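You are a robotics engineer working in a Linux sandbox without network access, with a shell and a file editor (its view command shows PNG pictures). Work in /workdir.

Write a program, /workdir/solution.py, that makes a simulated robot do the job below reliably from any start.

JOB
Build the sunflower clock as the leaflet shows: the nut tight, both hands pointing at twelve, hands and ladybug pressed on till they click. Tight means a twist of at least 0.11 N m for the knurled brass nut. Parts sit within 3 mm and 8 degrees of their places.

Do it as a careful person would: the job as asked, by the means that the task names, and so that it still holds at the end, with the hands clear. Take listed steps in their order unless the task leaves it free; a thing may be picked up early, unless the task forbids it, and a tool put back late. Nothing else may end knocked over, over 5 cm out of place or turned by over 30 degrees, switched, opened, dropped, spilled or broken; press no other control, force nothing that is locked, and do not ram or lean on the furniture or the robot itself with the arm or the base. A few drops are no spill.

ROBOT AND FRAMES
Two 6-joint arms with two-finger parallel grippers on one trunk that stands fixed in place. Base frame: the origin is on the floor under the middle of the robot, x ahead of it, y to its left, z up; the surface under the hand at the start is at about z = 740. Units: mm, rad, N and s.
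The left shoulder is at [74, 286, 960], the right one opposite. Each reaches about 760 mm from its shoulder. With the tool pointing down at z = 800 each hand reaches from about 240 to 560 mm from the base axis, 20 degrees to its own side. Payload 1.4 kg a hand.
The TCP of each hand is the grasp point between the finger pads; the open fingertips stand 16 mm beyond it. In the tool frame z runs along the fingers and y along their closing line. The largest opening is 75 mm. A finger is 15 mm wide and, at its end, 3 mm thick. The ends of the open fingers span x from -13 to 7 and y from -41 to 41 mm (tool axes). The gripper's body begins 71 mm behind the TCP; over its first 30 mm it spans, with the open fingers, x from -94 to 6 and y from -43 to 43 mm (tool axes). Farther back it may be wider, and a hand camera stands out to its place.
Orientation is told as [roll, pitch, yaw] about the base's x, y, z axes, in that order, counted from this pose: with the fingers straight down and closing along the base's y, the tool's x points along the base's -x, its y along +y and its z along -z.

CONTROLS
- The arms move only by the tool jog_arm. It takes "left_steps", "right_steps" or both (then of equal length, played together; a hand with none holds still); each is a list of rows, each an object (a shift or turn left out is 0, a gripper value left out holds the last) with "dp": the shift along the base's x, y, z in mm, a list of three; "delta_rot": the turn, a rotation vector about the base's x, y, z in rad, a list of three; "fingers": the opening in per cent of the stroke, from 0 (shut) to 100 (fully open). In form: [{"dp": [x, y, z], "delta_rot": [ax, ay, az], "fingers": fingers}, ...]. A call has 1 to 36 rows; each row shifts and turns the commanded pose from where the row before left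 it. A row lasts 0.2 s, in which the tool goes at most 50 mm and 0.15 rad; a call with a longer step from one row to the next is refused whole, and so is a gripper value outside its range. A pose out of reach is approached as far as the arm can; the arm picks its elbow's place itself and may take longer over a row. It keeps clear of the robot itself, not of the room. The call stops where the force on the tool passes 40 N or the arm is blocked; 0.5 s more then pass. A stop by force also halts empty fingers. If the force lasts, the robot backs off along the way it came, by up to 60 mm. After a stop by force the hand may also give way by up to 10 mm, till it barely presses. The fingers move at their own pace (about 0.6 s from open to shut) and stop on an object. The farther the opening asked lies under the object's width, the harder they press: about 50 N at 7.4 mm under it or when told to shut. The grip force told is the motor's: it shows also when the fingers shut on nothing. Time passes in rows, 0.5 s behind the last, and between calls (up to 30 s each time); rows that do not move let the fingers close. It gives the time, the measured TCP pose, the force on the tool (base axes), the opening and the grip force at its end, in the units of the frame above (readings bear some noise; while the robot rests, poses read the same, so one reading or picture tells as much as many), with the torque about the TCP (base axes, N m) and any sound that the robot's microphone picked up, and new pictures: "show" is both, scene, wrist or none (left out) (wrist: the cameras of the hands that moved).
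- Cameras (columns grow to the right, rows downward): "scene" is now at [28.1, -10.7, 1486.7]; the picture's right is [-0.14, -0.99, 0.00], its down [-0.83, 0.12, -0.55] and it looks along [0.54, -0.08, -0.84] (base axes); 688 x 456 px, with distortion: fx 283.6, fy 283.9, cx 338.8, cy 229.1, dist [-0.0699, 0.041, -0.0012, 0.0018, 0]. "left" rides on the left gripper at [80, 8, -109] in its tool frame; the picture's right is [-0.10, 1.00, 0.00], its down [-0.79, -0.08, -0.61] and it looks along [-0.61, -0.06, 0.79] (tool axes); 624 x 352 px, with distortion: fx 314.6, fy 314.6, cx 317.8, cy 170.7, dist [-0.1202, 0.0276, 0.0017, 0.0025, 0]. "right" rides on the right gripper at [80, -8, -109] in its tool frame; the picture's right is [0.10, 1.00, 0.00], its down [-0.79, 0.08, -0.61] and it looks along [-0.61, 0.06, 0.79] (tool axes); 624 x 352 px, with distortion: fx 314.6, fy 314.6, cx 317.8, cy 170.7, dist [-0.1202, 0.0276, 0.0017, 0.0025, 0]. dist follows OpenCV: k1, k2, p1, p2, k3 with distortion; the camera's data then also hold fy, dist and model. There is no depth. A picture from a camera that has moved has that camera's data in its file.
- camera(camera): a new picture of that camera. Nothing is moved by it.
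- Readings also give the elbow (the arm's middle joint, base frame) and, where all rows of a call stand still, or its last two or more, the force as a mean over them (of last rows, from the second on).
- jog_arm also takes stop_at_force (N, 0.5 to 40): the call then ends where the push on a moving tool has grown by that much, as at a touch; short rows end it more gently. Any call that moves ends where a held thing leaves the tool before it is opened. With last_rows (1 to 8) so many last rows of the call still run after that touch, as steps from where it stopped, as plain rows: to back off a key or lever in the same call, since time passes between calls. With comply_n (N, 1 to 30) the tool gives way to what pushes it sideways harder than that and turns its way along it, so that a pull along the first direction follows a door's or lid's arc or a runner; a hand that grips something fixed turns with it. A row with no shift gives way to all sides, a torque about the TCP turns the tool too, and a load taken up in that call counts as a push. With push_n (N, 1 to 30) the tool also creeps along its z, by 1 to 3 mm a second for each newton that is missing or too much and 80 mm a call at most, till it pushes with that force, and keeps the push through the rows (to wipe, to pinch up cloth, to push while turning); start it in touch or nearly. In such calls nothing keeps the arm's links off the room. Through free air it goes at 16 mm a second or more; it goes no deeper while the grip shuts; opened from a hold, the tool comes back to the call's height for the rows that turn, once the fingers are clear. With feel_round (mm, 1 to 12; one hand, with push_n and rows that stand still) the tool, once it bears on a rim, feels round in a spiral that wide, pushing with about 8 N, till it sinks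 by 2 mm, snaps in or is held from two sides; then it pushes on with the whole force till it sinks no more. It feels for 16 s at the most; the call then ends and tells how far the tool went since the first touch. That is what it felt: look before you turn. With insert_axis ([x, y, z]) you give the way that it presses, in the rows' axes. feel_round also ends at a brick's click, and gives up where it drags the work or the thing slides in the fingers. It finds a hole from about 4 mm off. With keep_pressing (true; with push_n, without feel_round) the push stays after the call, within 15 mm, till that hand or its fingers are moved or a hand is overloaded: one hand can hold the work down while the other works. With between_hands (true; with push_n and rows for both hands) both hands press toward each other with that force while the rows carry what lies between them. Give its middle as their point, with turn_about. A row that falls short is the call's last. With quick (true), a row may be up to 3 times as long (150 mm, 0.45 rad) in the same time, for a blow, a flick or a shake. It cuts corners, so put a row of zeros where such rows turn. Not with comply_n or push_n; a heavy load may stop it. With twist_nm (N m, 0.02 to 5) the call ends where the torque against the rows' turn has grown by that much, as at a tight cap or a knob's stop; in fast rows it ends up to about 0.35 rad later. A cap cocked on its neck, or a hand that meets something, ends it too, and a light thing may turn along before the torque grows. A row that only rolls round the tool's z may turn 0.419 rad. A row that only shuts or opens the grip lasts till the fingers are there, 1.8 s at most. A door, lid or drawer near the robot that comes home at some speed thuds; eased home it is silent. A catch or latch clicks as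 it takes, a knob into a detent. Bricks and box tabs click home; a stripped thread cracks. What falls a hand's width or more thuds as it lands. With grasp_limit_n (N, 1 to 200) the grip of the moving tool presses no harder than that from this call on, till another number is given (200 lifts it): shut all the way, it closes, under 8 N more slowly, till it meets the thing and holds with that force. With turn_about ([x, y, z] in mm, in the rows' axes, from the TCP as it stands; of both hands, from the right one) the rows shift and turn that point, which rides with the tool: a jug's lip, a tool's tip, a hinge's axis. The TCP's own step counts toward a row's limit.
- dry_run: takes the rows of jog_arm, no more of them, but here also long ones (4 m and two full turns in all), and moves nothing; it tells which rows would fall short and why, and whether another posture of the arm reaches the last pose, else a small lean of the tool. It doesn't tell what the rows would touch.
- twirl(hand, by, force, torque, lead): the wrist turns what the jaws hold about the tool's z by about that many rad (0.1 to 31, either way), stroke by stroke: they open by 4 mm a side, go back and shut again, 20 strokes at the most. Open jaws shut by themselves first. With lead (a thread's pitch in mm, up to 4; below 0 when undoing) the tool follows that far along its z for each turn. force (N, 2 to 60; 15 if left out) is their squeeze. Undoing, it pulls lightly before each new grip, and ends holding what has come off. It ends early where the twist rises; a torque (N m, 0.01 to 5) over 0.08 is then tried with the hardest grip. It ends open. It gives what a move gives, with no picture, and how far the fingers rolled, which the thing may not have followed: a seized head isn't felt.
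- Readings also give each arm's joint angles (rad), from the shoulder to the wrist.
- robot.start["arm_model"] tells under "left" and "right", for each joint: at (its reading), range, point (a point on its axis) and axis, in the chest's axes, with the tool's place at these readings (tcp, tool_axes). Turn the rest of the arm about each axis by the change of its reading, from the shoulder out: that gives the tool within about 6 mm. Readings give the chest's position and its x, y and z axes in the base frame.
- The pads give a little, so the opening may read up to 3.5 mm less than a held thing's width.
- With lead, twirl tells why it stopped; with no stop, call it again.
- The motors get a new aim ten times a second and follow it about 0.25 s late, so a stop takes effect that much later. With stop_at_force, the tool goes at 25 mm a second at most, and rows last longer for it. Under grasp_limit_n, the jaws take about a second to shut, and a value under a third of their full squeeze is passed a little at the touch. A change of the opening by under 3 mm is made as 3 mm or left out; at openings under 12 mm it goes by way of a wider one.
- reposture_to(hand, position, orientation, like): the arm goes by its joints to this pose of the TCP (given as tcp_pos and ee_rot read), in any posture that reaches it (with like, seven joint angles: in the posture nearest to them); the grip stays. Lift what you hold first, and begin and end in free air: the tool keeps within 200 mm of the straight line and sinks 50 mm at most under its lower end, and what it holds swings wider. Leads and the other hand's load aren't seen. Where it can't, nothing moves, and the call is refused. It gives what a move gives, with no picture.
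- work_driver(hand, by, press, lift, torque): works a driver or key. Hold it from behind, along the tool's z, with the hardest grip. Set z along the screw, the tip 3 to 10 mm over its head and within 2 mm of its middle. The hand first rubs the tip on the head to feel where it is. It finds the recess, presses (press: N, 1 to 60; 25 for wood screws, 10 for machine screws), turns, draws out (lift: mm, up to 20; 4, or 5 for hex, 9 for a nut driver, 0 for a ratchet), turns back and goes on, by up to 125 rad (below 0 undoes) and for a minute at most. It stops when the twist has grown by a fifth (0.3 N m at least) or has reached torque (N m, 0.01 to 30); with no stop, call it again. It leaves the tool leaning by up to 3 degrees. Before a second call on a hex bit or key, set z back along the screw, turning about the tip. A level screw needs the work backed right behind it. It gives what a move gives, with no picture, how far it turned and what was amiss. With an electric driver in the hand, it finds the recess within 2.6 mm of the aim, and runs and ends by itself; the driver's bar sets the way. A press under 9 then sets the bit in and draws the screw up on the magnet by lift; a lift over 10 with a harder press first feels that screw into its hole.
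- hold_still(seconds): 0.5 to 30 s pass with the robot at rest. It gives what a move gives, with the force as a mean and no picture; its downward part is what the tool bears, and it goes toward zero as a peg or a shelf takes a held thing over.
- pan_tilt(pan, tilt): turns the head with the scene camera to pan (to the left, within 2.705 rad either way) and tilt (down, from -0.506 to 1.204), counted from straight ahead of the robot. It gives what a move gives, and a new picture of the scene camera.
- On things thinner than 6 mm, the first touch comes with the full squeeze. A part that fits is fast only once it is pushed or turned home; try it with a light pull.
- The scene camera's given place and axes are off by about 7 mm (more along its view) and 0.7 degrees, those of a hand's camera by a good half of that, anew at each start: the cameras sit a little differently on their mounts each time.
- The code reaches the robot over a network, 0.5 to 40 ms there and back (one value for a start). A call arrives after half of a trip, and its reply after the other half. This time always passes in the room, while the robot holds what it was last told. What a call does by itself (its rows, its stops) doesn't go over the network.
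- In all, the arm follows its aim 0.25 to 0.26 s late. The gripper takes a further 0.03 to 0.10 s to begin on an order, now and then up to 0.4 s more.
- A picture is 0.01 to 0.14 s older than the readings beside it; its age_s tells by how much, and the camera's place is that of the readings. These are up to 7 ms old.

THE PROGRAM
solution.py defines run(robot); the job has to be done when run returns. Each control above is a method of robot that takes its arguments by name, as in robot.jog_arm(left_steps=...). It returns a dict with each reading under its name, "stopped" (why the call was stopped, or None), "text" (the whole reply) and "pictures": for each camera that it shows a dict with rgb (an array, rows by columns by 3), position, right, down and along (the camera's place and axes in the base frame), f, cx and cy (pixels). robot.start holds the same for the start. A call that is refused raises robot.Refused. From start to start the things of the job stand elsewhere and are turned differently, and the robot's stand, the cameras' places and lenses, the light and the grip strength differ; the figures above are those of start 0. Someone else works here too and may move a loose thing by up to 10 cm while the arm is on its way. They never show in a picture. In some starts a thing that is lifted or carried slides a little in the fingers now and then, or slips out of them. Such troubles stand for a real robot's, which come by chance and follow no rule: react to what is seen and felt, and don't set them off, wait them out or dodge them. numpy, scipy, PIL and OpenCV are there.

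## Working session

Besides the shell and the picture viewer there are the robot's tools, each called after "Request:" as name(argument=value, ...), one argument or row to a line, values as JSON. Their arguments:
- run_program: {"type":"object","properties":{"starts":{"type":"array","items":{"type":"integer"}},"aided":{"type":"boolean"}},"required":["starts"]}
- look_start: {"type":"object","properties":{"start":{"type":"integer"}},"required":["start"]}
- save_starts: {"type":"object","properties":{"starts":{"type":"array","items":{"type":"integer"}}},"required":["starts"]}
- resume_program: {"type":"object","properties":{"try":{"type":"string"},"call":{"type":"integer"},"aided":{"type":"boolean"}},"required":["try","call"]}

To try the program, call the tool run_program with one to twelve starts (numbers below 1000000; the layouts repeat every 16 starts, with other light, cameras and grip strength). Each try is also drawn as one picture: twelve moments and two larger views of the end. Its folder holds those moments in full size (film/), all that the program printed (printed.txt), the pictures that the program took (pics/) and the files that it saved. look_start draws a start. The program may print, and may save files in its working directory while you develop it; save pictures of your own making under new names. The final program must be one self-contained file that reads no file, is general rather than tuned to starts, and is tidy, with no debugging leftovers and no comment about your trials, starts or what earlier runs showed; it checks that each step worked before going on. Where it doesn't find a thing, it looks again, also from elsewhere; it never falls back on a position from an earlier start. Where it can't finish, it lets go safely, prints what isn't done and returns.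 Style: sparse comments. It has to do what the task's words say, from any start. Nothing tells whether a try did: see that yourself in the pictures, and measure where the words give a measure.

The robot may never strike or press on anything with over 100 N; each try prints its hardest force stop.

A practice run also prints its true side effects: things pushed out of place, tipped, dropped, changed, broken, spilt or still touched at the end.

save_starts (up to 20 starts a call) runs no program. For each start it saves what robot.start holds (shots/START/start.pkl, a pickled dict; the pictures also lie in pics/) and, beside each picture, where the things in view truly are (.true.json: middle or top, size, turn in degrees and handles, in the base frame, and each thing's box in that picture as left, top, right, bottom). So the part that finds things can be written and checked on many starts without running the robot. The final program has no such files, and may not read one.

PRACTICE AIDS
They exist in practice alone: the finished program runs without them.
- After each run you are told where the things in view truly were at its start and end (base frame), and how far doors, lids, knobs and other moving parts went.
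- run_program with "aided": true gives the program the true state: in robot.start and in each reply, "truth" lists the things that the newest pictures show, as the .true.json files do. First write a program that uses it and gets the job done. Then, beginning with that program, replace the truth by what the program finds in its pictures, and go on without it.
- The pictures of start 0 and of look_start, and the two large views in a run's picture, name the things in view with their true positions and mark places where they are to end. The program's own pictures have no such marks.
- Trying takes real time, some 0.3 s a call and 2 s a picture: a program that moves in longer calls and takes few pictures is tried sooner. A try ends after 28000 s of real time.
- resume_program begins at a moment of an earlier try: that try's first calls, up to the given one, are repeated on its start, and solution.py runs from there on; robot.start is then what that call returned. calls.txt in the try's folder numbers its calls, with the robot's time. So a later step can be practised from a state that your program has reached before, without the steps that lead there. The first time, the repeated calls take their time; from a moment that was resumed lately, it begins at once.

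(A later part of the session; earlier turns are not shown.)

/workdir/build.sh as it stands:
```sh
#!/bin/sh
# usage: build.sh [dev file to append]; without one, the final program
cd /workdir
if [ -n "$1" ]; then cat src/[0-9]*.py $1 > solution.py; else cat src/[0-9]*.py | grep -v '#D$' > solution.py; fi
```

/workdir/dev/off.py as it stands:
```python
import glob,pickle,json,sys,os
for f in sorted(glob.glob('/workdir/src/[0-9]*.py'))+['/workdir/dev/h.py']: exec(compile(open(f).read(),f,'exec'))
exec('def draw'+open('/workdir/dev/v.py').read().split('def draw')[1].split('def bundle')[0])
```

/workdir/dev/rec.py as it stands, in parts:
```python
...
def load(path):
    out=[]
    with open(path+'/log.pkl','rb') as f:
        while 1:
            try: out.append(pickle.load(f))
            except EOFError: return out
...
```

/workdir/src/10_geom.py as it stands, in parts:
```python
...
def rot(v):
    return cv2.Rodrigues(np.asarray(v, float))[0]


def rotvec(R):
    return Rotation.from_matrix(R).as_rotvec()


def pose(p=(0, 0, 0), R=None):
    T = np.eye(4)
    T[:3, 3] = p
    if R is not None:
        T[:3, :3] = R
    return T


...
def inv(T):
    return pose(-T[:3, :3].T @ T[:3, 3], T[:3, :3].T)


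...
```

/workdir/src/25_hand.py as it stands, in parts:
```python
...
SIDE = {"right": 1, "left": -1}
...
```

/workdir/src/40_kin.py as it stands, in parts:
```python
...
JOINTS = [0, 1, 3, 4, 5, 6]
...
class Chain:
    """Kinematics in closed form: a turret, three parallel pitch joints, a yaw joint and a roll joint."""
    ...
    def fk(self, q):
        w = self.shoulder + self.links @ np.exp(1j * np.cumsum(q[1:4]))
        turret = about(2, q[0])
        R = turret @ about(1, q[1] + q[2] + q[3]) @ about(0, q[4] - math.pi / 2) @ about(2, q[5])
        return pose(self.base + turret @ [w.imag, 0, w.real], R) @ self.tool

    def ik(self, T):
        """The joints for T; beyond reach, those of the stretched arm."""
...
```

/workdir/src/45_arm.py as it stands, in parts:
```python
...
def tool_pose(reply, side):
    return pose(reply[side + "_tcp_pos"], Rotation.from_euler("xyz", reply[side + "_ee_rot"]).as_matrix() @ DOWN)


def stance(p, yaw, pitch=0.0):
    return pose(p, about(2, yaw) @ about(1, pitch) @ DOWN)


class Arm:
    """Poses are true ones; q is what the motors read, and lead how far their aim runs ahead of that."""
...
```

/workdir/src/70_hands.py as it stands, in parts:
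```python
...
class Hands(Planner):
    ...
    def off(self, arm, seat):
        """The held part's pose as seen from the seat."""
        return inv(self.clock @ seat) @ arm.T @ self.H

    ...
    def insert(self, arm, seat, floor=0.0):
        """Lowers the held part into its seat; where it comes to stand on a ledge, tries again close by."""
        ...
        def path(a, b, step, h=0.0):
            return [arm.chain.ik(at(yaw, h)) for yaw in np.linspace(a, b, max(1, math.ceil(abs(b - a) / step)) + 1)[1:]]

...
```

Request:
run_program(
  starts=[4,10],
  aided=true,
)

```text
start 4: the program ran to its end; ended at 589 s after 335 calls; force stops 0; side effects: none; picture: runs/021_start4/film.png
truly, at the start (base frame, mm): green clock back middle [377.0, -47.0, 758.0], turned -88.0 degrees; black clock movement middle [440.0, -216.0, 772.0], turned -123.0 degrees; orange petal middle [254.0, 196.0, 747.0], turned -89.0 degrees; yellow petal middle [380.0, 326.0, 747.0], turned 63.0 degrees; yellow petal middle [483.0, 350.0, 747.0], turned -170.0 degrees; orange petal middle [287.0, 393.0, 747.0], turned -110.0 degrees; yellow petal middle [312.0, 303.0, 747.0], turned 101.0 degrees; yellow petal middle [324.0, 495.0, 747.0], turned 34.0 degrees; orange petal middle [389.0, 104.0, 747.0], turned 30.0 degrees; yellow petal middle [558.0, 475.0, 747.0], turned 78.0 degrees; orange petal middle [509.0, 241.0, 747.0], turned -131.0 degrees; yellow petal middle [364.0, 215.0, 747.0], turned 22.0 degrees; yellow petal middle [561.0, 154.0, 747.0], turned 20.0 degrees; brown clock dial middle [521.0, -382.0, 771.0], turned -91.0 degrees; green leaf middle [266.0, -247.0, 747.0], turned 80.0 degrees; green leaf middle [357.0, -190.0, 747.0], turned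 -94.0 degrees
truly, at the end (base frame, mm): green clock back middle [374.0, -47.0, 758.0], turned -88.0 degrees; black clock movement middle [422.0, -46.0, 780.0], turned -88.0 degrees; orange petal middle [426.0, -134.0, 763.0], turned -88.0 degrees; yellow petal middle [498.0, 2.0, 763.0], turned 32.0 degrees; yellow petal middle [376.0, 30.0, 763.0], turned 122.0 degrees; orange petal middle [420.0, 43.0, 763.0], turned 92.0 degrees; yellow petal middle [381.0, -123.0, 763.0], turned -118.0 degrees; yellow petal middle [463.0, 34.0, 763.0], turned 65.0 degrees; orange petal middle [511.0, -42.0, 763.0], turned 2.0 degrees; yellow petal middle [470.0, -121.0, 763.0], turned -58.0 degrees; yellow petal middle [344.0, -4.0, 763.0], turned 152.0 degrees; orange petal middle [334.0, -48.0, 763.0], turned -178.0 degrees; yellow petal middle [348.0, -93.0, 763.0], turned -148.0 degrees; yellow petal middle [501.0, -88.0, 763.0], turned -28.0 degrees; brown clock dial middle [423.0, -46.0, 779.0], turned -88.0 degrees; green leaf middle [279.0, -94.0, 762.0], turned -88.0 degrees
Not done: dial, nut, hour hand, minute hand, ladybug (no recovery).
real 1238 s, 335 calls

start 10: the program ran to its end; ended at 30 s after 7 calls; force stops 0; side effects: none; picture: runs/021_start10/film.png
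truly, at the start (base frame, mm): green clock back middle [461.0, -100.0, 758.0], turned -90.0 degrees; black clock movement middle [663.0, -135.0, 772.0], turned 135.0 degrees; orange petal middle [374.0, 59.0, 747.0], turned 156.0 degrees; yellow petal middle [381.0, 174.0, 747.0], turned 100.0 degrees; yellow petal middle [400.0, 390.0, 747.0], turned 172.0 degrees; orange petal middle [593.0, 331.0, 747.0], turned 97.0 degrees; yellow petal middle [300.0, 208.0, 747.0], turned 33.0 degrees; yellow petal middle [357.0, 311.0, 747.0], turned 25.0 degrees; orange petal middle [661.0, -34.0, 747.0], turned 42.0 degrees; yellow petal middle [500.0, 119.0, 747.0], turned -103.0 degrees; yellow petal middle [511.0, 328.0, 747.0], turned -108.0 degrees; orange petal middle [571.0, 127.0, 747.0], turned -97.0 degrees; yellow petal middle [531.0, 232.0, 747.0], turned 27.0 degrees; yellow petal middle [664.0, 97.0, 747.0], turned 78.0 degrees; brown clock dial middle [649.0, -461.0, 771.0], turned -86.0 degrees; green leaf middle [313.0, -383.0, 747.0], turned 152.0 degrees
truly, at the end (base frame, mm): green clock back middle [461.0, -100.0, 758.0], turned -90.0 degrees; black clock movement middle [663.0, -135.0, 772.0], turned 135.0 degrees; orange petal middle [374.0, 59.0, 747.0], turned 156.0 degrees; yellow petal middle [381.0, 174.0, 747.0], turned 100.0 degrees; yellow petal middle [400.0, 390.0, 747.0], turned 172.0 degrees; orange petal middle [593.0, 331.0, 747.0], turned 97.0 degrees; yellow petal middle [300.0, 208.0, 747.0], turned 33.0 degrees; yellow petal middle [357.0, 311.0, 747.0], turned 25.0 degrees; orange petal middle [661.0, -34.0, 747.0], turned 42.0 degrees; yellow petal middle [500.0, 119.0, 747.0], turned -103.0 degrees; yellow petal middle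 [511.0, 328.0, 747.0], turned -108.0 degrees; orange petal middle [571.0, 127.0, 747.0], turned -97.0 degrees; yellow petal middle [531.0, 232.0, 747.0], turned 27.0 degrees; yellow petal middle [664.0, 97.0, 747.0], turned 78.0 degrees; brown clock dial middle [649.0, -461.0, 771.0], turned -86.0 degrees; green leaf middle [313.0, -383.0, 747.0], turned 152.0 degrees
Not done: movement, orange petal, yellow petal, leaf, dial, nut, hour hand, minute hand, ladybug (no recovery).
real 58 s, 7 calls
```

```bash
cd /workdir; cat runs/021_start10/log.txt; wc runs/021_start4/log.txt; head -90 runs/021_start4/log.txt | cut -c1-150; echo ...; tail -42 runs/021_start4/log.txt | cut -c1-150
```

```text
[3] survey {'movement': 0, 'orange petal': 0, 'yellow petal': 0, 'leaf': 0, 'dial': 0, 'ladybug': 0} [('dia', array([ 660., -450.])), ('lad', array([ 636., -231.]))]
[4]    clock 0.88 477 [-11.4  -3.2   0.7   0.9  -1.1   0.9]
[4]  cal [-11.4  -3.2   0.7   0.9  -1.1   0.9] [     0.2      3.5     -6.7     24.       9.3     10.3 -16160.3  -7429.       4.4]
[5]    clock 0.93 428 [-0.2  0.1  0.7  0.1 -0.1 -0. ]
[5]  cal [-0.2  0.1  0.7  0.1 -0.1 -0. ] [    -0.1      2.4     -3.5     23.2      9.1      5.  -16909.7  -7788.1      9.1]
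[6]    clock 0.82 341 [-0.1  0.9  0.5 -0.1 -0.1 -0.1]
[6]  cal [-0.1  0.9  0.5 -0.1 -0.1 -0.1] [    -0.9      2.4     -2.7     22.4      8.1      4.7 -16938.4  -7599.       8.3]
[6] PLAN movement [ 653.2 -132.5] ('right', -0.63, 3.14) seat [0. 0.] via [ 370. -260.]
[7]    movement 0.26 0.26 0.26 0.27 32 [  1.1   1.3  -0.   -0.   -0.1 -90.3]
[7]    orange petal 0.99 53 [-6.  -0.1 -0.8 -0.  -0.1 -2.2]
[7]    movement 0.42 0.41 0.34 0.42 48 [ -2.9   6.1   0.1   0.1  -0.  -91.3]
[7] TROUBLE the movement isn't where it was
  444  4704 25116 runs/021_start4/log.txt
[3] survey {'movement': 0, 'orange petal': 0, 'yellow petal': 0, 'leaf': 0, 'dial': 0, 'ladybug': 0} [('dia', array([ 516., -378.])), ('lad', array([5
[4]    clock 0.95 499 [-3.9  2.3 -2.4 -1.2 -0.5  3.7]
[4]  cal [-3.9  2.3 -2.4 -1.2 -0.5  3.7] [  -15.9    -1.5    -1.7     0.7   -21.9     7.9 -1899.7  2299.6    43.9]
[5]    clock 0.91 412 [-2.3 -0.9  1.6  0.1  0.4  0.1]
[5]  cal [-2.3 -0.9  1.6  0.1  0.4  0.1] [  -14.7    -0.2    -0.4    -5.8   -19.8    22.3 -1655.7  2425.2    31.8]
[6]    clock 0.87 348 [ 1.3  2.1  1.6  0.5 -0.2 -0.1]
[6]  cal [ 1.3  2.1  1.6  0.5 -0.2 -0.1] [  -15.7    -3.8     7.5    -7.6   -19.9     8.6 -2563.7  1798.2    43.5]
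[6] PLAN movement [ 432.6 -210.6] ('right', 0.0, 4.71) seat [0. 0.] via None
[7]    movement 0.94 0.73 0.72 0.77 99 [ 0.  -2.7 -1.8 -0.1 -0.  -2.6]
[7]    leaf 0.93 63 [ 2.3  1.8 -1.  -0.1 -0.  -2.9]
[7]    ladybug 0.54 32 [-3.5 -0.9 -0.   0.  -0.   3.7]
[7] PLAN movement [ 441.4 -217.8] ('right', 0.0, 0.0) seat [0. 0.] via None
[8]    movement 0.81 0.72 0.66 0.60 87 [-3.3 -2.9 -1.9 -0.1 -0.1 12.3]
[8]    ladybug 0.70 40 [-1.3 -1.6 -0.   0.   0.  11.5]
[9]    movement 0.64 81 [ 0.2  0.  -0.8 -0.2 -0.1 -0.1]
[10]    miss [ 1.4 -0.6 -0.5  0.  -0.1  0.2]
[11]    movement 0.52 54 [ 0.6  0.2  0.  -0.1 -0.  -0.1]
[12]    clock 0.92 227 [-0.6 -0.3  0.2  0.2  0.   0. ]
[12]    movement 0.43 44 [ 0.3  0.1 -0.2  0.1  0.1 -0.4]
[12]    movement 0.40 41 [ 0.9  0.1 -0.7  0.1 -0.  -0.5]
[12]   over [-0.2  0.5 28.4 -0.1  0.   0.5]
[13]    clock 0.89 221 [-0.5  1.   0.1  0.1 -0.1  0.1]
[13]    movement 0.26 27 [ 0.2 -0.1 -0.2 -0.1  0.1  0. ]
[13]    movement 0.28 28 [ 1.6 -0.1 -1.7 -0.3  0.1 -0.1]
[13]   hover [ 1.6 -0.9 12.6  0.1 -0.2 -0.1]
[16]   wrist [ 0.   3.9  1.4  1.4  0.2 -0.1]
[17]    clock 0.85 214 [ 0.1 -0.3 -0.2 -0.1 -0.  -0. ]
[17]    movement 0.34 25 [ 0.1 -0.3 -0.2 -0.3  0.3  0.4]
[17]    movement 0.35 26 [ 1.1 -0.3 -1.5 -0.5  0.4  0.7]
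[17]   landed [ 1.  -0.4 -1.2  0.1 -0.4 -0.1] [3.4, 2.0, 4.3] 
[21]    clock 0.90 254 [-0.2  0.3  1.   0.1 -0.   0.1]
[21]   seated 0.41 40 [-0.1 -0.4 -0.   0.  -0.2 -0.1]
[21] PLAN orange petal [368.   94.9] ('right', 0.0, -1.57) seat [68.  0.] via None
[23]    orange petal 0.97 0.31 95 [0.6 0.8 1.7 0.1 0.  0.4]
[24]    orange petal 1.00 97 [-0.2  1.   0.5  0.1  0.   0.6]
[25]    miss [-1.2  1.1 -0.   0.  -0.1  0.5]
[26]    orange petal 0.90 79 [ 0.2 -1.1  0.2  0.  -0.7 -0.4]
[27]    clock 0.68 187 [ 0.1  0.7 -0.6 -0.  -0.2  0.1]
[27]    orange petal 0.97 85 [-0.   0.3  0.5  0.2  0.1 -0.5]
[27]   over [-2.6 -3.6 30.2 -0.2  0.6 -0.3]
[28]    clock 0.71 177 [ 0.9 -0.9 -0.2  0.3 -0.2  0. ]
[28]    orange petal 0.95 84 [-0.2  0.4  0.5  0.4 -0.1 -0.3]
[28]   hover [ 1.9  2.8 20.6 -0.1 -0.6 -0.1]
[31]   wrist [ 0.   3.3  7.6 -1.3 -0.5 -0. ]
[32]    clock 0.69 157 [-0.8  1.1 -0.7  0.   0.2  0.1]
[32]    orange petal 0.94 83 [-0.3  0.3  0.5  0.4 -0.1 -0.1]
[32]   landed [ 4.1  1.7  9.5  1.2 -0.6 -0.1] [0.1, -0.9, 7.3] 
[32]   stood at [4.1 1.7] on 11.0
[34]    clock 0.68 159 [ 0.6 -1.1  1.2  0.1 -0.1 -0.2]
[34]    orange petal 0.93 82 [-0.4  0.4  0.7  0.3 -0.5  0.1]
[34]   hover [-1.1 -0.4  8.9 -0.3  0.4  0.1]
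[34]   wrist [ 0.  -1.9  0.  -0.2  0.1  0.1]
[35]    clock 0.70 151 [-0.6  1.   0.1  0.   0.2  0.2]
[35]    orange petal 0.94 83 [-0.4  0.3  0.8 -0.3 -0.4  0.3]
[35]   landed [-0.7 -1.4 -1.  -0.1  0.2 -0.1] [2.0, 2.0, 2.5] 
[39]    clock 0.69 230 [-2.5 -0.6 -0.6 -0.4  0.3 -0.6]
[39]   seated 0.84 81 [-0.7 -0.5  0.2  0.5  3.   1.7]
[39] PLAN orange petal [253.  219.9] ('right', -0.35, 3.14) seat [  0. -68.] via None
[40]    orange petal 0.94 0.28 70 [ 6.3  0.2  3.6 -0.   0.1  1.4]
[40]    yellow petal 0.96 68 [-0.6  0.3  3.5  0.1 -0.3 -7.9]
[41]    orange petal 0.94 61 [ 2.4 -0.1  2.3  0.   0.2 -0.2]
[43]    miss [-0.5  1.8  1.2  0.3 -0.1 -0.2]
[44]    orange petal 0.96 45 [-1.2 -0.4  0.1 -0.1  0.4  0.2]
[45]    clock 0.83 399 [ 0.   0.1 -2.2 -0.5 -0.4  0.2]
[45]    orange petal 0.91 42 [ 0.4  0.3  0.8 -0.2  1.1 -0.4]
[45]   over [-0.9  4.  38.2 -0.1  1.  -0.7]
[46]    clock 0.82 335 [ 0.4 -0.8  0.4 -0.1 -0.1 -0.2]
[46]    orange petal 0.93 43 [ 0.4  0.2  0.8 -0.2  0.8 -0.2]
[46]   hover [-1.2 -0.7 15.8 -0.2  0.4  0.2]
[49]   wrist [-0.7  5.   0.1  0.  -0.2 -0. ]
[50]    clock 0.80 269 [-0.2 -0.7  0.  -0.   0.1  0. ]
[50]    orange petal 0.99 46 [ 0.3  0.1  1.  -0.3  1.1 -0.2]
[50]   landed [-1.7 -0.5 -0.6 -0.   0.2  0. ] [1.1, 0.5, 3.2] 
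[54]    clock 0.79 393 [0.7 0.7 0.4 0.  0.  0.1]
[54]   seated 1.00 70 [-0.3 -0.4  0.9 -0.1  0.5 -0. ]
[54] PLAN orange petal [523.  257.4] ('left', 0.0, 3.14) seat [-68.  -0.] via None
[56]    clock 0.76 503 [-1.2 -8.3  4.9 -1.8 -0.8  2.3]
[56]  cal [-1.2 -8.3  4.9 -1.8 -0.8  2.3] [    7.2    22.3   -32.2    47.4   -11.     38.3 -2119.1  1113.9     8.5]
[57]    clock 0.79 545 [-2.   0.6  1.  -0.2  0.1  0.1]
[57]  cal [-2.   0.6  1.  -0.2  0.1  0.1] [    7.6    25.1   -35.3    48.3   -12.6    41.1 -2386.9  1530.7     7.2]
[58]    clock 0.80 463 [-2.2 -0.8 -0.5 -0.4  0.2  0.2]
[58]  cal [-2.2 -0.8 -0.5 -0.4  0.2  0.2] [    8.4    24.9   -35.5    49.6   -14.6    45.5 -2614.6  2021.      4.9]
[58] PLAN orange petal [523.  257.4] ('left', 0.0, 3.14) seat [-68.  -0.] via None
[59]    orange petal 1.00 0.34 91 [-1.2 -1.5 -3.4  0.   0.1  4.4]
[59]    yellow petal 0.32 30 [-0.2  1.8  0.2  0.   0.  -6.1]
[59]    yellow petal 0.89 69 [ 0.2 -1.8 -2.2  0.2  0.2  5.5]
[60]    orange petal 0.97 78 [-0.6  0.8  0.5  0.   0.  -0.3]
[62]    miss [-0.3  0.9  0.5  0.1 -0.2 -0.1]
[63]    orange petal 0.93 57 [ 0.2  0.1 -0.  -0.   0.  -0. ]
[64]    clock 0.81 285 [-1.7  0.5 -0.1 -0.3  0.5  0.1]
...
[311]    miss [-0.3 -1.8  0.2 -0.1  0.2  0.1]
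[312]    leaf 0.88 60 [-0.5 -0.   0.1  0.   0.2  0.2]
[313]    clock 0.54 330 [-2.4 -0.6 -2.1 -0.4  0.5 -0. ]
[313]    leaf 0.81 47 [ 0.2  0.2  0.2  0.6  0.3 -0.5]
[313]   over [ 0.4  7.5 35.   0.2  0.7 -0.4]
[314]    clock 0.50 259 [-0.3 -0.3  0.1  0.   0.1 -0.3]
[314]    leaf 0.73 44 [ 0.2  0.   0.1  0.4  0.1 -0.3]
[314]   hover [ 0.  -0.5 16.8 -0.5 -0.2  0.6]
[316]   wrist [-0.4  7.8 -0.9 -0.1  0.  -0.1]
[317]    clock 0.45 205 [-0.1  0.1 -0.2  0.3  0.4  0. ]
[317]    leaf 0.78 54 [ 0.1 -0.2  0.5 -0.1  0.9  0. ]
[317]   landed [-0.3 -0.1 -1.1  0.3 -0.3 -0.2] [1.5, 0.8, 4.5] 
[321]    clock 0.56 383 [ 0.3 -0.3  0.1 -0.5 -0.4  0. ]
[321]   seated 0.77 68 [-1.4 -0.2 -0.5  0.4  1.9  0.2]
[321] PLAN dial [ 513.2 -376.4] ('right', 0.0, 1.05) seat [0. 0.] via None
[322]    dial lead 0.24
[322]    dial 1.00 145 [  6.7 -10.6   0.3  -0.5   0.2  -0.5]
[323]    dial lead 0.31
[323]    dial 1.00 132 [ 0.1 -0.1 -0.3 -0.1 -0.1 -0.1]
[324]    miss [ 0.3  1.1  0.5 -0.1  0.1  0. ]
[325]    dial lead 0.31
[325]    dial 0.93 119 [ 0.2  0.4  0.4  0.3 -0.2  0.5]
[326]    clock 0.83 62 [-0.8 -3.7  0.1  0.  -0.2  0.1]
[326]    dial lead 0.32
[326]    dial 0.92 118 [-0.  -0.  -0.  -0.  -0.1 -0.5]
[326]   over [-0.  10.5 60.2  0.6  0.6  0.2]
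[327]    clock 0.70 89 [ 0.8  0.7 -0.3 -0.1  0.6  0.4]
[327]    dial lead 0.33
[327]    dial 0.93 120 [ 0.   0.1 -0.  -0.1 -0.  -0.4]
[327]   hover [-1.8 -4.6 44.4 -0.4 -0.4 -0.5]
[328]    clock 0.71 87 [-0.9 -0.3 -0.3 -0.4  0.4 -0.1]
[328]    dial lead 0.33
[328]    dial 0.93 120 [ 0.  -0.  -0.   0.  -0.  -0.3]
[328]   hover [ 2.8 -0.7 34.7  0.8 -1.3 -0.2]
[330]   wrist [ 0.   9.9 -5.5 -0.1 -0.2  0.3]
[331]    clock 0.63 150 [ 1.   1.2 -0.2  0.6 -1.  -0.3]
[331]    dial lead 0.32
[331]    dial 0.76 93 [ 0.1  0.3  0.1  0.9 -0.8 -0.5]
[331]    SLID 1.5 px
[331]   landed [-0.5 -1.5  2.3  0.1  0.3 -0.2] [0.4, 0.7, 3.4] 
[335]    clock 0.31 264 [-0.3 -0.5  0.4  0.5  0.8  0.2]
[335] TROUBLE the clock isn't where it was
```

View /workdir/runs/021_start4/film.png

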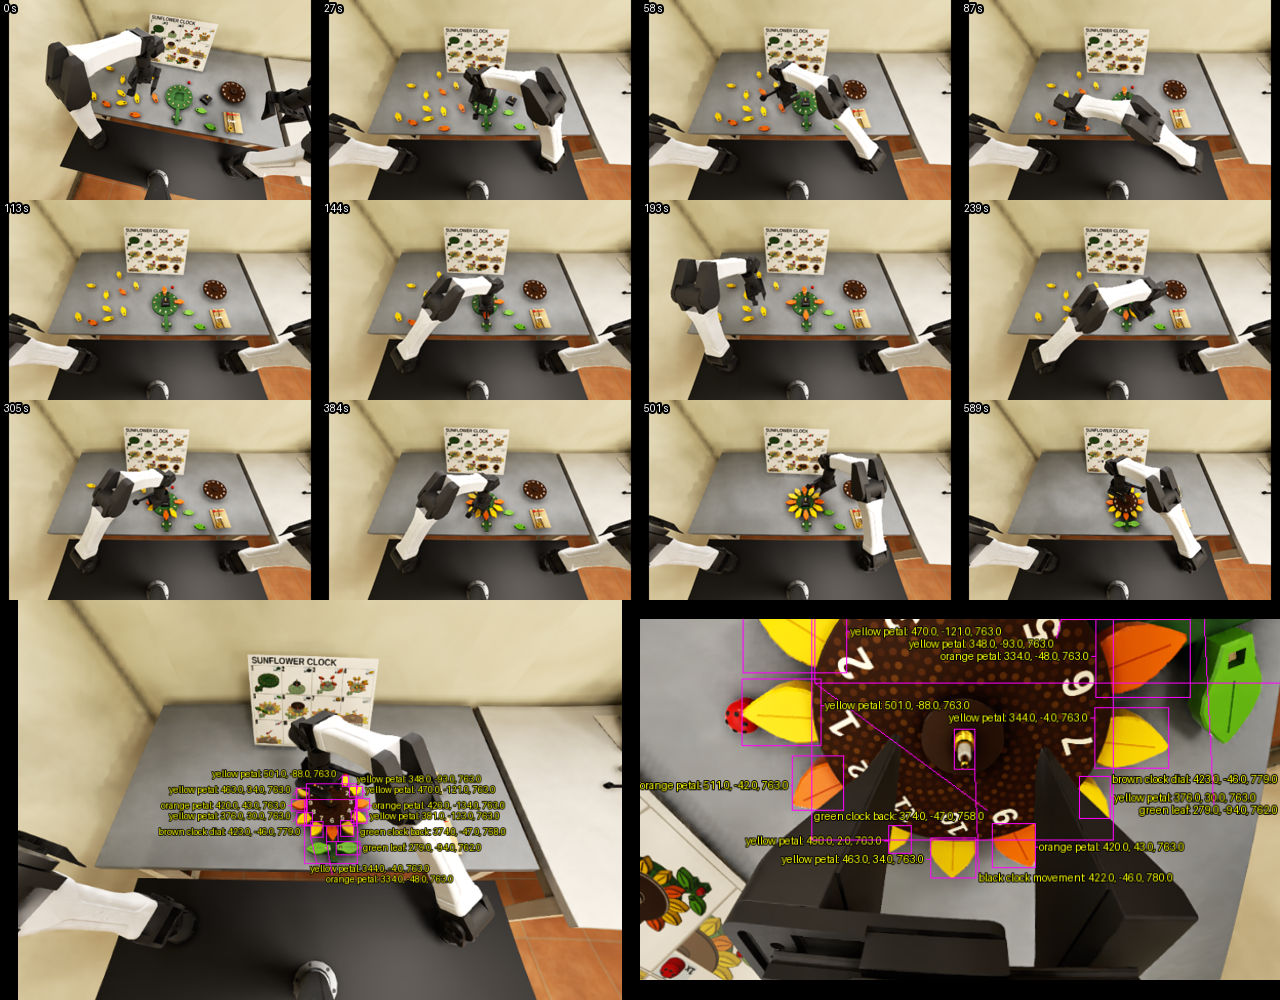

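```bash
cd /workdir && grep -E 'PLAN|hover|landed|SLID|seated|wrist' runs/021_start4/log.txt | sed -e 's/  */ /g' | awk '/PLAN/{printf "\n"} {printf "%s ", $0}' | sed -e 's/\[[0-9]*\] \(hover\|wrist\|landed\|seated\|SLID\)/\1/g' | cut -c1-520; python dev/sh.py 21 7 1 1.5; ls runs/021_start10; python - <<'E'
import sys;sys.path.insert(0,'/workdir/dev');import rec
L=[x for x in rec.load('/workdir/runs/021_start4') if x[2]!='note']
t0=0
for n,tag,name,kw,o in L[59:82]:
    st=kw.get('left_steps') or kw.get('right_steps') or []
    print(n,name,len(st),kw.get('show'),'%.1f'%(o['t']-t0));t0=o['t']
print(sum(bool(o['pictures']) for n,tag,name,kw,o in L))
E
```

```text
[6] PLAN movement [ 432.6 -210.6] ('right', 0.0, 4.71) seat [0. 0.] via None 
[7] PLAN movement [ 441.4 -217.8] ('right', 0.0, 0.0) seat [0. 0.] via None hover [ 1.6 -0.9 12.6 0.1 -0.2 -0.1] wrist [ 0. 3.9 1.4 1.4 0.2 -0.1] landed [ 1. -0.4 -1.2 0.1 -0.4 -0.1] [3.4, 2.0, 4.3]  seated 0.41 40 [-0.1 -0.4 -0. 0. -0.2 -0.1] 
[21] PLAN orange petal [368. 94.9] ('right', 0.0, -1.57) seat [68. 0.] via None hover [ 1.9 2.8 20.6 -0.1 -0.6 -0.1] wrist [ 0. 3.3 7.6 -1.3 -0.5 -0. ] landed [ 4.1 1.7 9.5 1.2 -0.6 -0.1] [0.1, -0.9, 7.3]  hover [-1.1 -0.4 8.9 -0.3 0.4 0.1] wrist [ 0. -1.9 0. -0.2 0.1 0.1] landed [-0.7 -1.4 -1. -0.1 0.2 -0.1] [2.0, 2.0, 2.5]  seated 0.84 81 [-0.7 -0.5 0.2 0.5 3. 1.7] 
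[39] PLAN orange petal [253. 219.9] ('right', -0.35, 3.14) seat [ 0. -68.] via None hover [-1.2 -0.7 15.8 -0.2 0.4 0.2] wrist [-0.7 5. 0.1 0. -0.2 -0. ] landed [-1.7 -0.5 -0.6 -0. 0.2 0. ] [1.1, 0.5, 3.2]  seated 1.00 70 [-0.3 -0.4 0.9 -0.1 0.5 -0. ] 
[54] PLAN orange petal [523. 257.4] ('left', 0.0, 3.14) seat [-68. -0.] via None 
[58] PLAN orange petal [523. 257.4] ('left', 0.0, 3.14) seat [-68. -0.] via None hover [-4.4 1.8 21.8 0.6 0.7 -0. ] wrist [-1.6 10.2 0.3 -1.2 -0.4 -0.1] landed [-1.3 -0.2 0.1 0.3 -0.1 0. ] [0.2, -0.9, 3.8]  seated 0.97 81 [-0.8 -0.5 0.9 0.2 -0.5 -0.2] 
[73] PLAN orange petal [295.5 414.9] ('left', 0.0, 3.14) seat [-0. 68.] via None hover [ 2.4 1.4 17.3 0.5 -0.5 0.1] wrist [-0.1 3.6 0.5 2.6 1.3 0.1] landed [-0.4 -2.8 11.5 -0.8 0.3 -0.1] [0.8, -0.6, 6.2]  hover [ 3.7 2.2 12.2 0.3 -0.8 -0.1] wrist [ 0. 8.5 -4. -0.4 -0.5 -0.1] landed [-1.1 -0.2 4. -0.2 0.1 -0. ] [-0.6, 1.1, 0.0]  seated 0.90 77 [-1.1 -0.2 0.5 0. 1.2 -0.4] 
[102] PLAN yellow petal [352.9 216.7] ('left', 0.0, 0) seat [-58.9 -34. ] via None hover [-1.4 0.4 18.4 0.1 0.4 -0. ] wrist [ 0. 4.1 3.5 0.4 0. -0.1] landed [ 0.5 4.9 10.2 1. 0.8 -0.5] [0.3, -1.9, 8.3]  hover [-2. -0.7 10.2 -0. 0. 0.2] wrist [ 0. -0.8 0.9 1.5 -0.1 0.1] landed [ 0.3 3.5 10.2 0.8 0.2 -0.1] [-1.2, 0.1, 5.2]  hover [-1.2 2.6 14.9 0.7 0. 0.2] wrist [-0.1 2.7 3.4 0.6 -0.2 0.1] landed [-0.1 3.4 10.2 0.5 0.5 -0.1] [-0.7, -0.7, 6.9]  hover [-1.1 0.1 13.1 -0.1 -0. 0.3] wrist [ 0. 1.6 -3.5 -0.2 -0.4 -0.1] lan
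[134] PLAN yellow petal [301.5 496.8] ('left', 0.0, 0) seat [34. 58.9] via None hover [ 3.8 -1.9 18.4 -0.3 -0.4 0.5] wrist [-0.5 7.6 1.3 0.2 -0. 0.1] landed [0.9 0.3 0.7 0. 0.5 0.1] [1.7, -0.4, 4.2]  seated 0.91 81 [0.3 0.1 0.2 0.1 0.8 3.1] 
[150] PLAN yellow petal [368.6 314.7] ('left', 0.0, 3.14) seat [58.9 34. ] via None hover [ 0.4 0.7 17. -0.3 0.1 0.1] wrist [ 0. 4.9 -2. 2.9 0.5 0.1] landed [-0.6 0.9 -0.7 -0.2 -0.3 -0. ] [3.4, -1.1, 4.7]  seated 0.95 79 [-0.3 0.4 0.7 0. 1.5 -0.7] 
[164] PLAN yellow petal [503. 357.4] ('left', 0.0, 3.14) seat [-34. 58.9] via None hover [-1.2 -2.3 17.6 0.4 0.6 -0. ] wrist [-0.1 7.1 -0.3 -0.3 0.1 0.1] landed [ 1.1 -1.2 8.8 0.1 -0.1 0.1] [-0.7, 0.8, 6.7]  SLID 2.3 px hover [ 0.7 -2.2 14.8 -0.4 -0.1 0.1] wrist [0. 3.9 3.2 0.7 0.1 0.1] landed [-4.6 -1.7 11.7 -0.1 1.1 -0. ] [1.2, -0.9, 8.5]  hover [-1. -0.9 15.6 -0. 0.4 -0. ] wrist [ 0. 3.8 1.1 0.7 -0.7 -0.2] landed [ 0.2 -0.2 0.9 0.2 0.1 -0.3] [0.2, 0.4, 2.9]  seated 0.91 77 [-0.6 0. 0.8 0. 0.7 -0.7] 
[189] PLAN yellow petal [313.4 288.7] ('left', 0.0, 3.14) seat [-34. -58.9] via None hover [ 0.8 2.6 27. 1. -0.1 -0.1] wrist [ 0. 15.2 -3.8 1.4 -0.2 -0.2] landed [-1.9 0. -0.4 -0.3 -0.2 0.3] [-0.2, 0.4, 2.2]  seated 0.78 67 [-0.5 0.3 0.5 0. -0.9 -0.9] 
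[203] PLAN yellow petal [548.2 464.6] ('left', 0.0, 3.14) seat [-58.9 34. ] via None SLID 1.6 px hover [-3.5 -0.2 18.7 -0.6 0. 0.1] wrist [ 0. 7. 12.4 -0.1 0.3 -0. ] landed [-8.5 2. 10.7 0.3 2.1 0.3] [0.5, -0.7, 3.6]  hover [-1.8 1.1 14.5 0.1 0.1 -0.2] wrist [-0.2 3.3 -2.9 -0.7 -0.4 -0. ] landed [ 3.6 -0.6 8.4 -0.3 -1.1 -0. ] [-0.2, -0.6, 7.6]  SLID 1.7 px hover [-2. 1.4 15.3 -0.2 0.4 -0.4] wrist [ 0. 4.3 -4.9 0.2 -0.2 0.1] landed [ 3.5 -0.5 11. -0.3 -0.9 -0.3] [-0.4, 0.0, 8.8]  hover [ 3.8 -0.8 11.4 -0.1 -0.8 -0.1
[241] PLAN yellow petal [536.7 153.7] ('left', -0.5, 0) seat [ 58.9 -34. ] via None 
[242] PLAN yellow petal [513.2 99.5] ('left', -0.5, 0) seat [ 58.9 -34. ] via None hover [-3. 0.7 12.3 0.1 0.2 0.2] wrist [ 0. 3. -0.8 0.2 0. -0.1] landed [ 0.8 -0.1 0.6 -0. -0.4 0.2] [1.9, -1.8, 3.0]  seated 0.77 49 [ 0.4 -0. 0.2 0.1 -1.5 0.9] 
[254] PLAN yellow petal [640.5 279.9] ('left', -0.63, 0) seat [ 34. -58.9] via [319.4 138.4] 
[262] PLAN yellow petal [317.7 139.1] ('right', 0.0, 0) seat [ 34. -58.9] via None hover [ 0.5 3. 17.3 1. -0.9 0.4] wrist [0. 5.8 3.1 1.8 0.6 0.1] landed [-0.2 4.5 10.8 1.1 0.2 -0.3] [-1.2, -0.8, 5.9]  hover [-4.4 -1.6 11.3 -0.3 0.4 0.4] wrist [ 0. -3.2 9.5 0.3 -0.3 0. ] landed [ 2. 7.6 10.9 1.5 0.3 -0.5] [0.6, 0.6, 6.3]  hover [ 0. -0.1 13.3 -0.5 0.2 0.1] wrist [-0.4 1.1 1.5 -0.2 0. -0.1] landed [ 0.4 0.7 0.2 -0.1 -0.1 -0.1] [3.0, 0.4, 3.6]  seated 1.00 91 [0.3 0.6 0.2 0.1 1.1 0. ] 
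[288] PLAN leaf [ 358.6 -168.6] ('right', 0.0, 0) seat [-145. 19.] via None hover [ 1.7 0.9 16.1 0.2 -0.4 0.1] wrist [ 0. 6.3 -0.1 1.5 -0.1 0. ] landed [-0.2 -0.9 10.3 0.2 0.3 -0. ] [-0.7, 2.1, 7.2]  hover [-2.2 1.4 14.2 0.3 0.4 -0.2] wrist [-0.4 2.3 -1.4 -0.7 -0.6 -0. ] landed [-0. 0.5 0.2 -0.7 0.1 0.2] [1.0, 0.7, 2.3]  seated 0.76 67 [ 0.4 0.2 0.1 0.3 6.4 -0. ] 
[308] PLAN leaf [ 261.7 -271.5] ('right', 0.0, 3.14) seat [-145. -19.] via None hover [ 0. -0.5 16.8 -0.5 -0.2 0.6] wrist [-0.4 7.8 -0.9 -0.1 0. -0.1] landed [-0.3 -0.1 -1.1 0.3 -0.3 -0.2] [1.5, 0.8, 4.5]  seated 0.77 68 [-1.4 -0.2 -0.5 0.4 1.9 0.2] 
[321] PLAN dial [ 513.2 -376.4] ('right', 0.0, 1.05) seat [0. 0.] via None hover [-1.8 -4.6 44.4 -0.4 -0.4 -0.5] hover [ 2.8 -0.7 34.7 0.8 -1.3 -0.2] wrist [ 0. 9.9 -5.5 -0.1 -0.2 0.3] SLID 1.5 px landed [-0.5 -1.5 2.3 0.1 0.3 -0.2] [0.4, 0.7, 3.4]  
calls.txt
film
film.png
log.pkl
log.txt
pics
printed.txt
solution.py
59 jog_arm 11 wrist 127.3
60 jog_arm 5 wrist 1.9
61 jog_arm 3 none 1.2
62 jog_arm 2 none 1.0
63 jog_arm 2 wrist 1.6
64 jog_arm 13 wrist 3.3
65 jog_arm 3 wrist 1.3
66 jog_arm 2 none 1.1
67 jog_arm 2 none 1.0
68 jog_arm 2 none 0.9
69 jog_arm 10 wrist 2.6
70 jog_arm 2 none 1.0
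71 jog_arm 2 none 1.0
72 jog_arm 1 none 0.9
73 jog_arm 4 wrist 1.3
74 jog_arm 16 wrist 4.1
75 jog_arm 5 wrist 2.0
76 jog_arm 3 none 1.2
77 jog_arm 2 wrist 1.1
78 jog_arm 25 wrist 5.7
79 jog_arm 3 wrist 1.3
80 jog_arm 2 none 1.1
81 jog_arm 2 none 1.0
159
```

```bash
cd /workdir && cat > dev/j.py <<'E'
# j.py run first last: joints, and the aim integrated from the rows
exec(open('/workdir/dev/off.py').read())
d=glob.glob('/workdir/runs/%s*'%sys.argv[1])[0];L=[x for x in rec.load(d) if x[2]!='note'];a,b=int(sys.argv[2]),int(sys.argv[3])
st=L[0][4];C={s:Chain(st['arm_model'][s],np.array(st['chest position'])) for s in SIDE};aim={s:tool_pose(st,s) for s in SIDE};q={s:C[s].ik(aim[s]) for s in SIDE}
for n,tag,name,kw,o in L[1:]:
  for s in SIDE:
    rows=kw.get(s+'_steps')
    if not rows: continue
    A0=aim[s];Q0=q[s]
    for r in rows: aim[s]=pose(aim[s][:3,3]+r.get('dp',0),rot(r.get('delta_rot',[0,0,0]))@aim[s][:3,:3])
    q[s]=C[s].ik(tool_pose(o,s));D=aim[s]@inv(A0)
    B=pose(C[s].fk(Q0)[:3,3]+(aim[s]-A0)[:3,3],D[:3,:3]@C[s].fk(Q0)[:3,:3])
    if a<=n<=b: print(n,s[0],len(rows),'elb %.2f'%q[s][2],'moved',(q[s]-Q0)*1e3,'asked',(C[s].ik(B)-Q0)*1e3,'lead',(C[s].ik(aim[s])-q[s])*1e3,o['stopped'] or '')
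E
python dev/j.py 021_start4 26 39; python dev/j.py 021_start4 205 222
```

```text
26 r 2 elb 0.81 moved [ 0.3  4.2 -7.5 -0.9 -4.  -4.8] asked [ 0.  0. -0. -0.  0.  0.] lead [ 4.  10.8  1.1 -4.2 -4.   1.2] 
27 r 9 elb 0.83 moved [-374.2  -97.6   14.3  104.1   -0.6  128. ] asked [-377.9  -99.2  -32.   134.3   -1.   134.4] lead [ -1.5  -2.9 -21.3  13.6  -5.4   5.7] 
28 r 3 elb 0.84 moved [ 12.9  14.1  10.  -48.9   2.5   2.5] asked [ 17.8  43.8   9.4 -52.9   6.6  -2.7] lead [  3.3  24.4 -17.3   7.3  -1.3   0.3] 
29 r 2 elb 0.83 moved [-1.8  4.2 -9.6  4.2 10.2  0.1] asked [-3.1 -9.6 -2.4 -3.  18.   2.3] lead [ 1.9 10.  -9.  -0.2  6.5  2.7] 
30 r 2 elb 0.82 moved [ -3.    3.4 -11.   -0.8  -2.   -1.1] asked [-1.8  4.3 -5.6 -2.7 -5.7  0.1] lead [ 3.1 10.9 -3.8 -2.   2.8  4. ] 
31 r 2 elb 0.81 moved [ 0.2  3.4 -4.6 -1.3  4.3  0.1] asked [-2.9  3.6 -5.9 -1.7  5.1 -1.1] lead [-0.  11.2 -5.1 -2.3  3.6  2.8] 
32 r 11 elb 0.86 moved [-10.2   5.7  45.3 -43.6 -35.4  -9.8] asked [-10.3  34.9  66.8 -48.1 -23.7  -9. ] lead [-0.1 42.  13.2 -5.3 15.4  3.5] 
33 r 2 elb 0.85 moved [ 0.8  1.7 -6.9  9.4 -2.8 -1.3] asked [  0.3 -19.5 -36.3  17.  -17.4  -0.2] lead [-0.7 13.3 -3.7 -2.7  0.8  3.7] 
34 r 3 elb 0.85 moved [ 8.  -3.   3.8 17.3 18.6  5.1] asked [ 14.5 -17.6 -15.7  41.8  20.7   7. ] lead [  5.9  -2.2 -21.4  20.7   2.8   5.7] 
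35 r 9 elb 0.87 moved [ -5.8   9.8  21.1 -33.9  -2.   -1.8] asked [-13.2  36.1  35.3 -43.5  -6.6  -2.4] lead [-1.5 21.  -1.4  8.4 -1.9  5.2] 
36 r 2 elb 0.87 moved [ 3.   4.8 -8.2  7.2  3.9  2.1] asked [ 4.1  4.8 -3.1 12.3 11.8 -2.5] lead [-0.3 21.3  3.4 13.5  6.1  1. ] 
37 r 2 elb 0.86 moved [-0.5  0.2 -3.   5.  -5.2 -0.5] asked [  2.9 -11.8 -21.4   4.   -9.    2.1] lead [  3.1   7.1 -11.8  11.6   2.2   3.3] 
38 r 1 elb 0.85 moved [  0.2   0.2 -11.3   4.2   1.7   0.1] asked [ 0. -0.  0. -0.  0.  0.] lead [ 2.9  6.8 -0.5  7.4  0.5  3.2] 
39 r 4 elb 0.77 moved [ -0.1 -26.8 -82.3 134.5   1.6   2.3] asked [ -0.4 -47.4 -91.  132.7  -5.1  -0.5] lead [  2.6 -16.1  -4.9   3.5  -6.2   0.3] 
205 l 5 elb 0.97 moved [  13.4   35.   141.8 -217.     3.7    8.5] asked [  15.8   78.7  109.5 -199.2   10.9    6.1] lead [  4.1  19.9 -13.3   7.7   2.6   6.1] 
206 l 4 elb 0.93 moved [  7.3  66.1 -38.4 -12.    0.7   7.1] asked [  7.7  59.9 -25.3 -27.3  -3.3   3.5] lead [ 4.4 15.6 -4.3 -5.4 -1.5  2.4] 
207 l 2 elb 0.95 moved [ -0.4  -4.4  19.  -16.5  -1.6  -4.3] asked [  0.3 -29.4  32.  -12.8  -3.3 -13.4] lead [ 5.2 -9.9  9.7 -2.3 -3.1 -6.7] 
208 l 2 elb 0.95 moved [ 1.6  0.1 -0.1  5.3 -0.4 -1.4] asked [ 0. -0. -0.  0. -0.  0.] lead [  3.6 -10.1   9.8  -7.6  -2.7  -5.3] 
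209 l 22 elb 1.42 moved [-1094.7  -343.3   464.5  -121.6    11.3 -2365.6] asked [-1100.8  -347.    451.   -124.9    10.7 -2365.2] lead [ -3.2  -8.9 -15.5  11.4  -3.9  -5.4] 
210 l 3 elb 1.35 moved [  6.4  62.1 -67.6  27.6 -19.6  -4.6] asked [ 12.9  90.2 -74.2  31.9 -19.4  -2.8] lead [  3.2  18.2 -20.5  15.1  -3.6  -3.4] 
211 l 2 elb 1.34 moved [ -1.6   1.1 -11.7   9.3   0.6   0.4] asked [ -3.  -12.8   4.4  -5.8  11.4   4.7] lead [ 1.8  4.  -4.  -0.1  7.2  1.1] 
212 l 2 elb 1.33 moved [ -1.5   0.2 -11.6  -5.8   3.1  -1.3] asked [ -1.6   1.3 -10.6  -6.3   2.3   0.3] lead [ 1.6  5.2 -3.  -0.7  6.4  2.7] 
213 l 2 elb 1.31 moved [ -0.6   0.7 -18.   -4.6   1.5   1.7] asked [ -1.4   0.1 -10.   -5.1   3.3  -1.2] lead [ 0.8  4.6  5.  -1.1  8.3 -0.3] 
214 l 12 elb 1.39 moved [  3.4  -2.6  77.2 -73.7   0.3  -0.6] asked [  7.    8.9  89.8 -75.1   0.7   3. ] lead [ 4.5 17.1 16.2 -2.2  8.6  3.5] 
215 l 2 elb 1.38 moved [-1.1 -0.2 -1.8  2.   0.1  0.9] asked [ -4.3 -10.3 -22.8   3.3  -4.6  -1.8] lead [ 1.3  5.5 -3.3 -1.   4.2  0.5] 
216 l 3 elb 1.37 moved [  0.7  -1.  -14.7  49.4   7.4   6.2] asked [  4.3 -18.4 -15.4  54.5   9.1  10.4] lead [  4.9 -11.9  -3.8   4.1   5.9   4.6] 
217 l 2 elb 1.37 moved [ 1.2 -1.1  3.9 -0.   1.  -3.8] asked [ -4.7  18.    3.7   2.1  -7.  -14.4] lead [-1.1  6.6 -3.1  5.9 -2.3 -5.9] 
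218 l 2 elb 1.38 moved [-4.1  0.2  3.6  0.4 -2.7  0.9] asked [ 1.4 -1.2  4.  -0.  -0.   4.9] lead [ 4.4  5.2 -2.7  5.4  0.3 -2. ] 
219 l 2 elb 1.38 moved [ 1.2  1.5  2.1  4.6  0.9 -0.8] asked [-4.2  0.4  3.2  0.2 -1.2  0.8] lead [-1.   4.1 -1.6  1.  -1.8 -0.4] 
220 l 9 elb 1.39 moved [  1.5   6.4  13.7 -21.7   1.5  -2.5] asked [  7.6  41.5  25.9 -59.    2.6  -0.2] lead [  5.   39.6  10.1 -36.   -0.6   1.9] 
221 l 2 elb 1.39 moved [-0.9 -1.7 -1.9  3.8  2.2  1.1] asked [ -4.8 -30.9 -15.   37.2   3.1  -3. ] lead [ 1.2  7.3  2.5 -4.9  0.3 -2.1] 
222 l 3 elb 1.37 moved [  3.1  -1.1 -19.   -1.3  -2.7  -1.8] asked [  6.  -20.1 -15.6  -4.2  -3.1   1. ] lead [  4.  -12.2   6.5  -7.9  -0.1   0.6] 
```

```bash
cd /workdir && cat > dev/e3.py <<'E'
np.set_printoptions(precision=1,suppress=True,linewidth=200)
def log(*a): pass
def snapshot(j): pass
def run(robot):
    A=Arm(robot,'right');rng=np.random.default_rng(0);f=open('log.txt','w')
    J=lambda:np.array(A.reply['right_joint angles'])[JOINTS]
    aim=[A.chain.fk(A.q)]
    def jog(dq,rows=2,still=0):
        q0=J();Q=A.chain.ik(aim[0]);R=[]
        for k in range(1,rows+1):
            T=A.chain.fk(Q+np.array(dq)*k/rows);R.append({'dp':(T-aim[0])[:3,3].tolist(),'delta_rot':rotvec(T[:3,:3]@aim[0][:3,:3].T).tolist()});aim[0]=T
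        A.jog(R);s='ask %s moved %s'%((np.array(dq)*1e3).round().astype(int),((J()-q0)*1e3).round().astype(int))
        for k in range(still):
            q0=J();A.jog([{}]);s+=' +%s'%((J()-q0)*1e3).round().astype(int)
        print(s,'lead',((A.chain.ik(aim[0])-J())*1e3).round().astype(int),file=f,flush=True)
    jog(np.zeros(6),1,1)
    for r in (380,470):
        jog(A.chain.ik(stance((60+r,-300,845),0))-A.chain.ik(aim[0]),10,3)
        for dq in ([0,-60,70,-10,0,0],[0,60,-70,10,0,0],[0,0,40,0,0,0],[0,0,-40,0,0,0],[0,-40,0,0,0,0],[0,40,0,0,0,0],[0,0,0,20,0,0],[0,0,0,-20,0,0],[0,0,0,0,20,0],[0,0,0,0,-20,0],[20,0,0,0,0,0],[-20,0,0,0,0,0]):
            jog(np.array(dq)*1e-3,2,3)
E
./build.sh dev/e3.py
```

```text
(no output)
```

Request:
run_program(
  starts=[4],
  aided=true,
)

```text
start 4: the program ran to its end; ended at 87 s after 106 calls; force stops 0; side effects: none; picture: runs/022_start4/film.png
truly, at the start (base frame, mm): green clock back middle [377.0, -47.0, 758.0], turned -88.0 degrees; black clock movement middle [440.0, -216.0, 772.0], turned -123.0 degrees; orange petal middle [254.0, 196.0, 747.0], turned -89.0 degrees; yellow petal middle [380.0, 326.0, 747.0], turned 63.0 degrees; yellow petal middle [483.0, 350.0, 747.0], turned -170.0 degrees; orange petal middle [287.0, 393.0, 747.0], turned -110.0 degrees; yellow petal middle [312.0, 303.0, 747.0], turned 101.0 degrees; yellow petal middle [324.0, 495.0, 747.0], turned 34.0 degrees; orange petal middle [389.0, 104.0, 747.0], turned 30.0 degrees; yellow petal middle [558.0, 475.0, 747.0], turned 78.0 degrees; orange petal middle [509.0, 241.0, 747.0], turned -131.0 degrees; yellow petal middle [364.0, 215.0, 747.0], turned 22.0 degrees; yellow petal middle [561.0, 154.0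, 747.0], turned 20.0 degrees; brown clock dial middle [521.0, -382.0, 771.0], turned -91.0 degrees; green leaf middle [266.0, -247.0, 747.0], turned 80.0 degrees; green leaf middle [357.0, -190.0, 747.0], turned -94.0 degrees
truly, at the end (base frame, mm): green clock back middle [377.0, -47.0, 758.0], turned -88.0 degrees; black clock movement middle [440.0, -216.0, 772.0], turned -123.0 degrees; orange petal middle [254.0, 196.0, 747.0], turned -89.0 degrees; yellow petal middle [380.0, 326.0, 747.0], turned 63.0 degrees; yellow petal middle [483.0, 350.0, 747.0], turned -170.0 degrees; orange petal middle [287.0, 393.0, 747.0], turned -110.0 degrees; yellow petal middle [312.0, 303.0, 747.0], turned 101.0 degrees; yellow petal middle [324.0, 495.0, 747.0], turned 34.0 degrees; orange petal middle [389.0, 104.0, 747.0], turned 30.0 degrees; yellow petal middle [558.0, 475.0, 747.0], turned 78.0 degrees; orange petal middle [509.0, 241.0, 747.0], turned -131.0 degrees; yellow petal middle [364.0, 215.0, 747.0], turned 22.0 degrees; yellow petal middle [561.0, 154.0, 747.0], turned 20.0 degrees; brown clock dial middle [521.0, -382.0, 771.0], turned -91.0 degrees; green leaf middle [266.0, -247.0, 747.0], turned 80.0 degrees; green leaf middle [357.0, -190.0, 747.0], turned -94.0 degrees
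```

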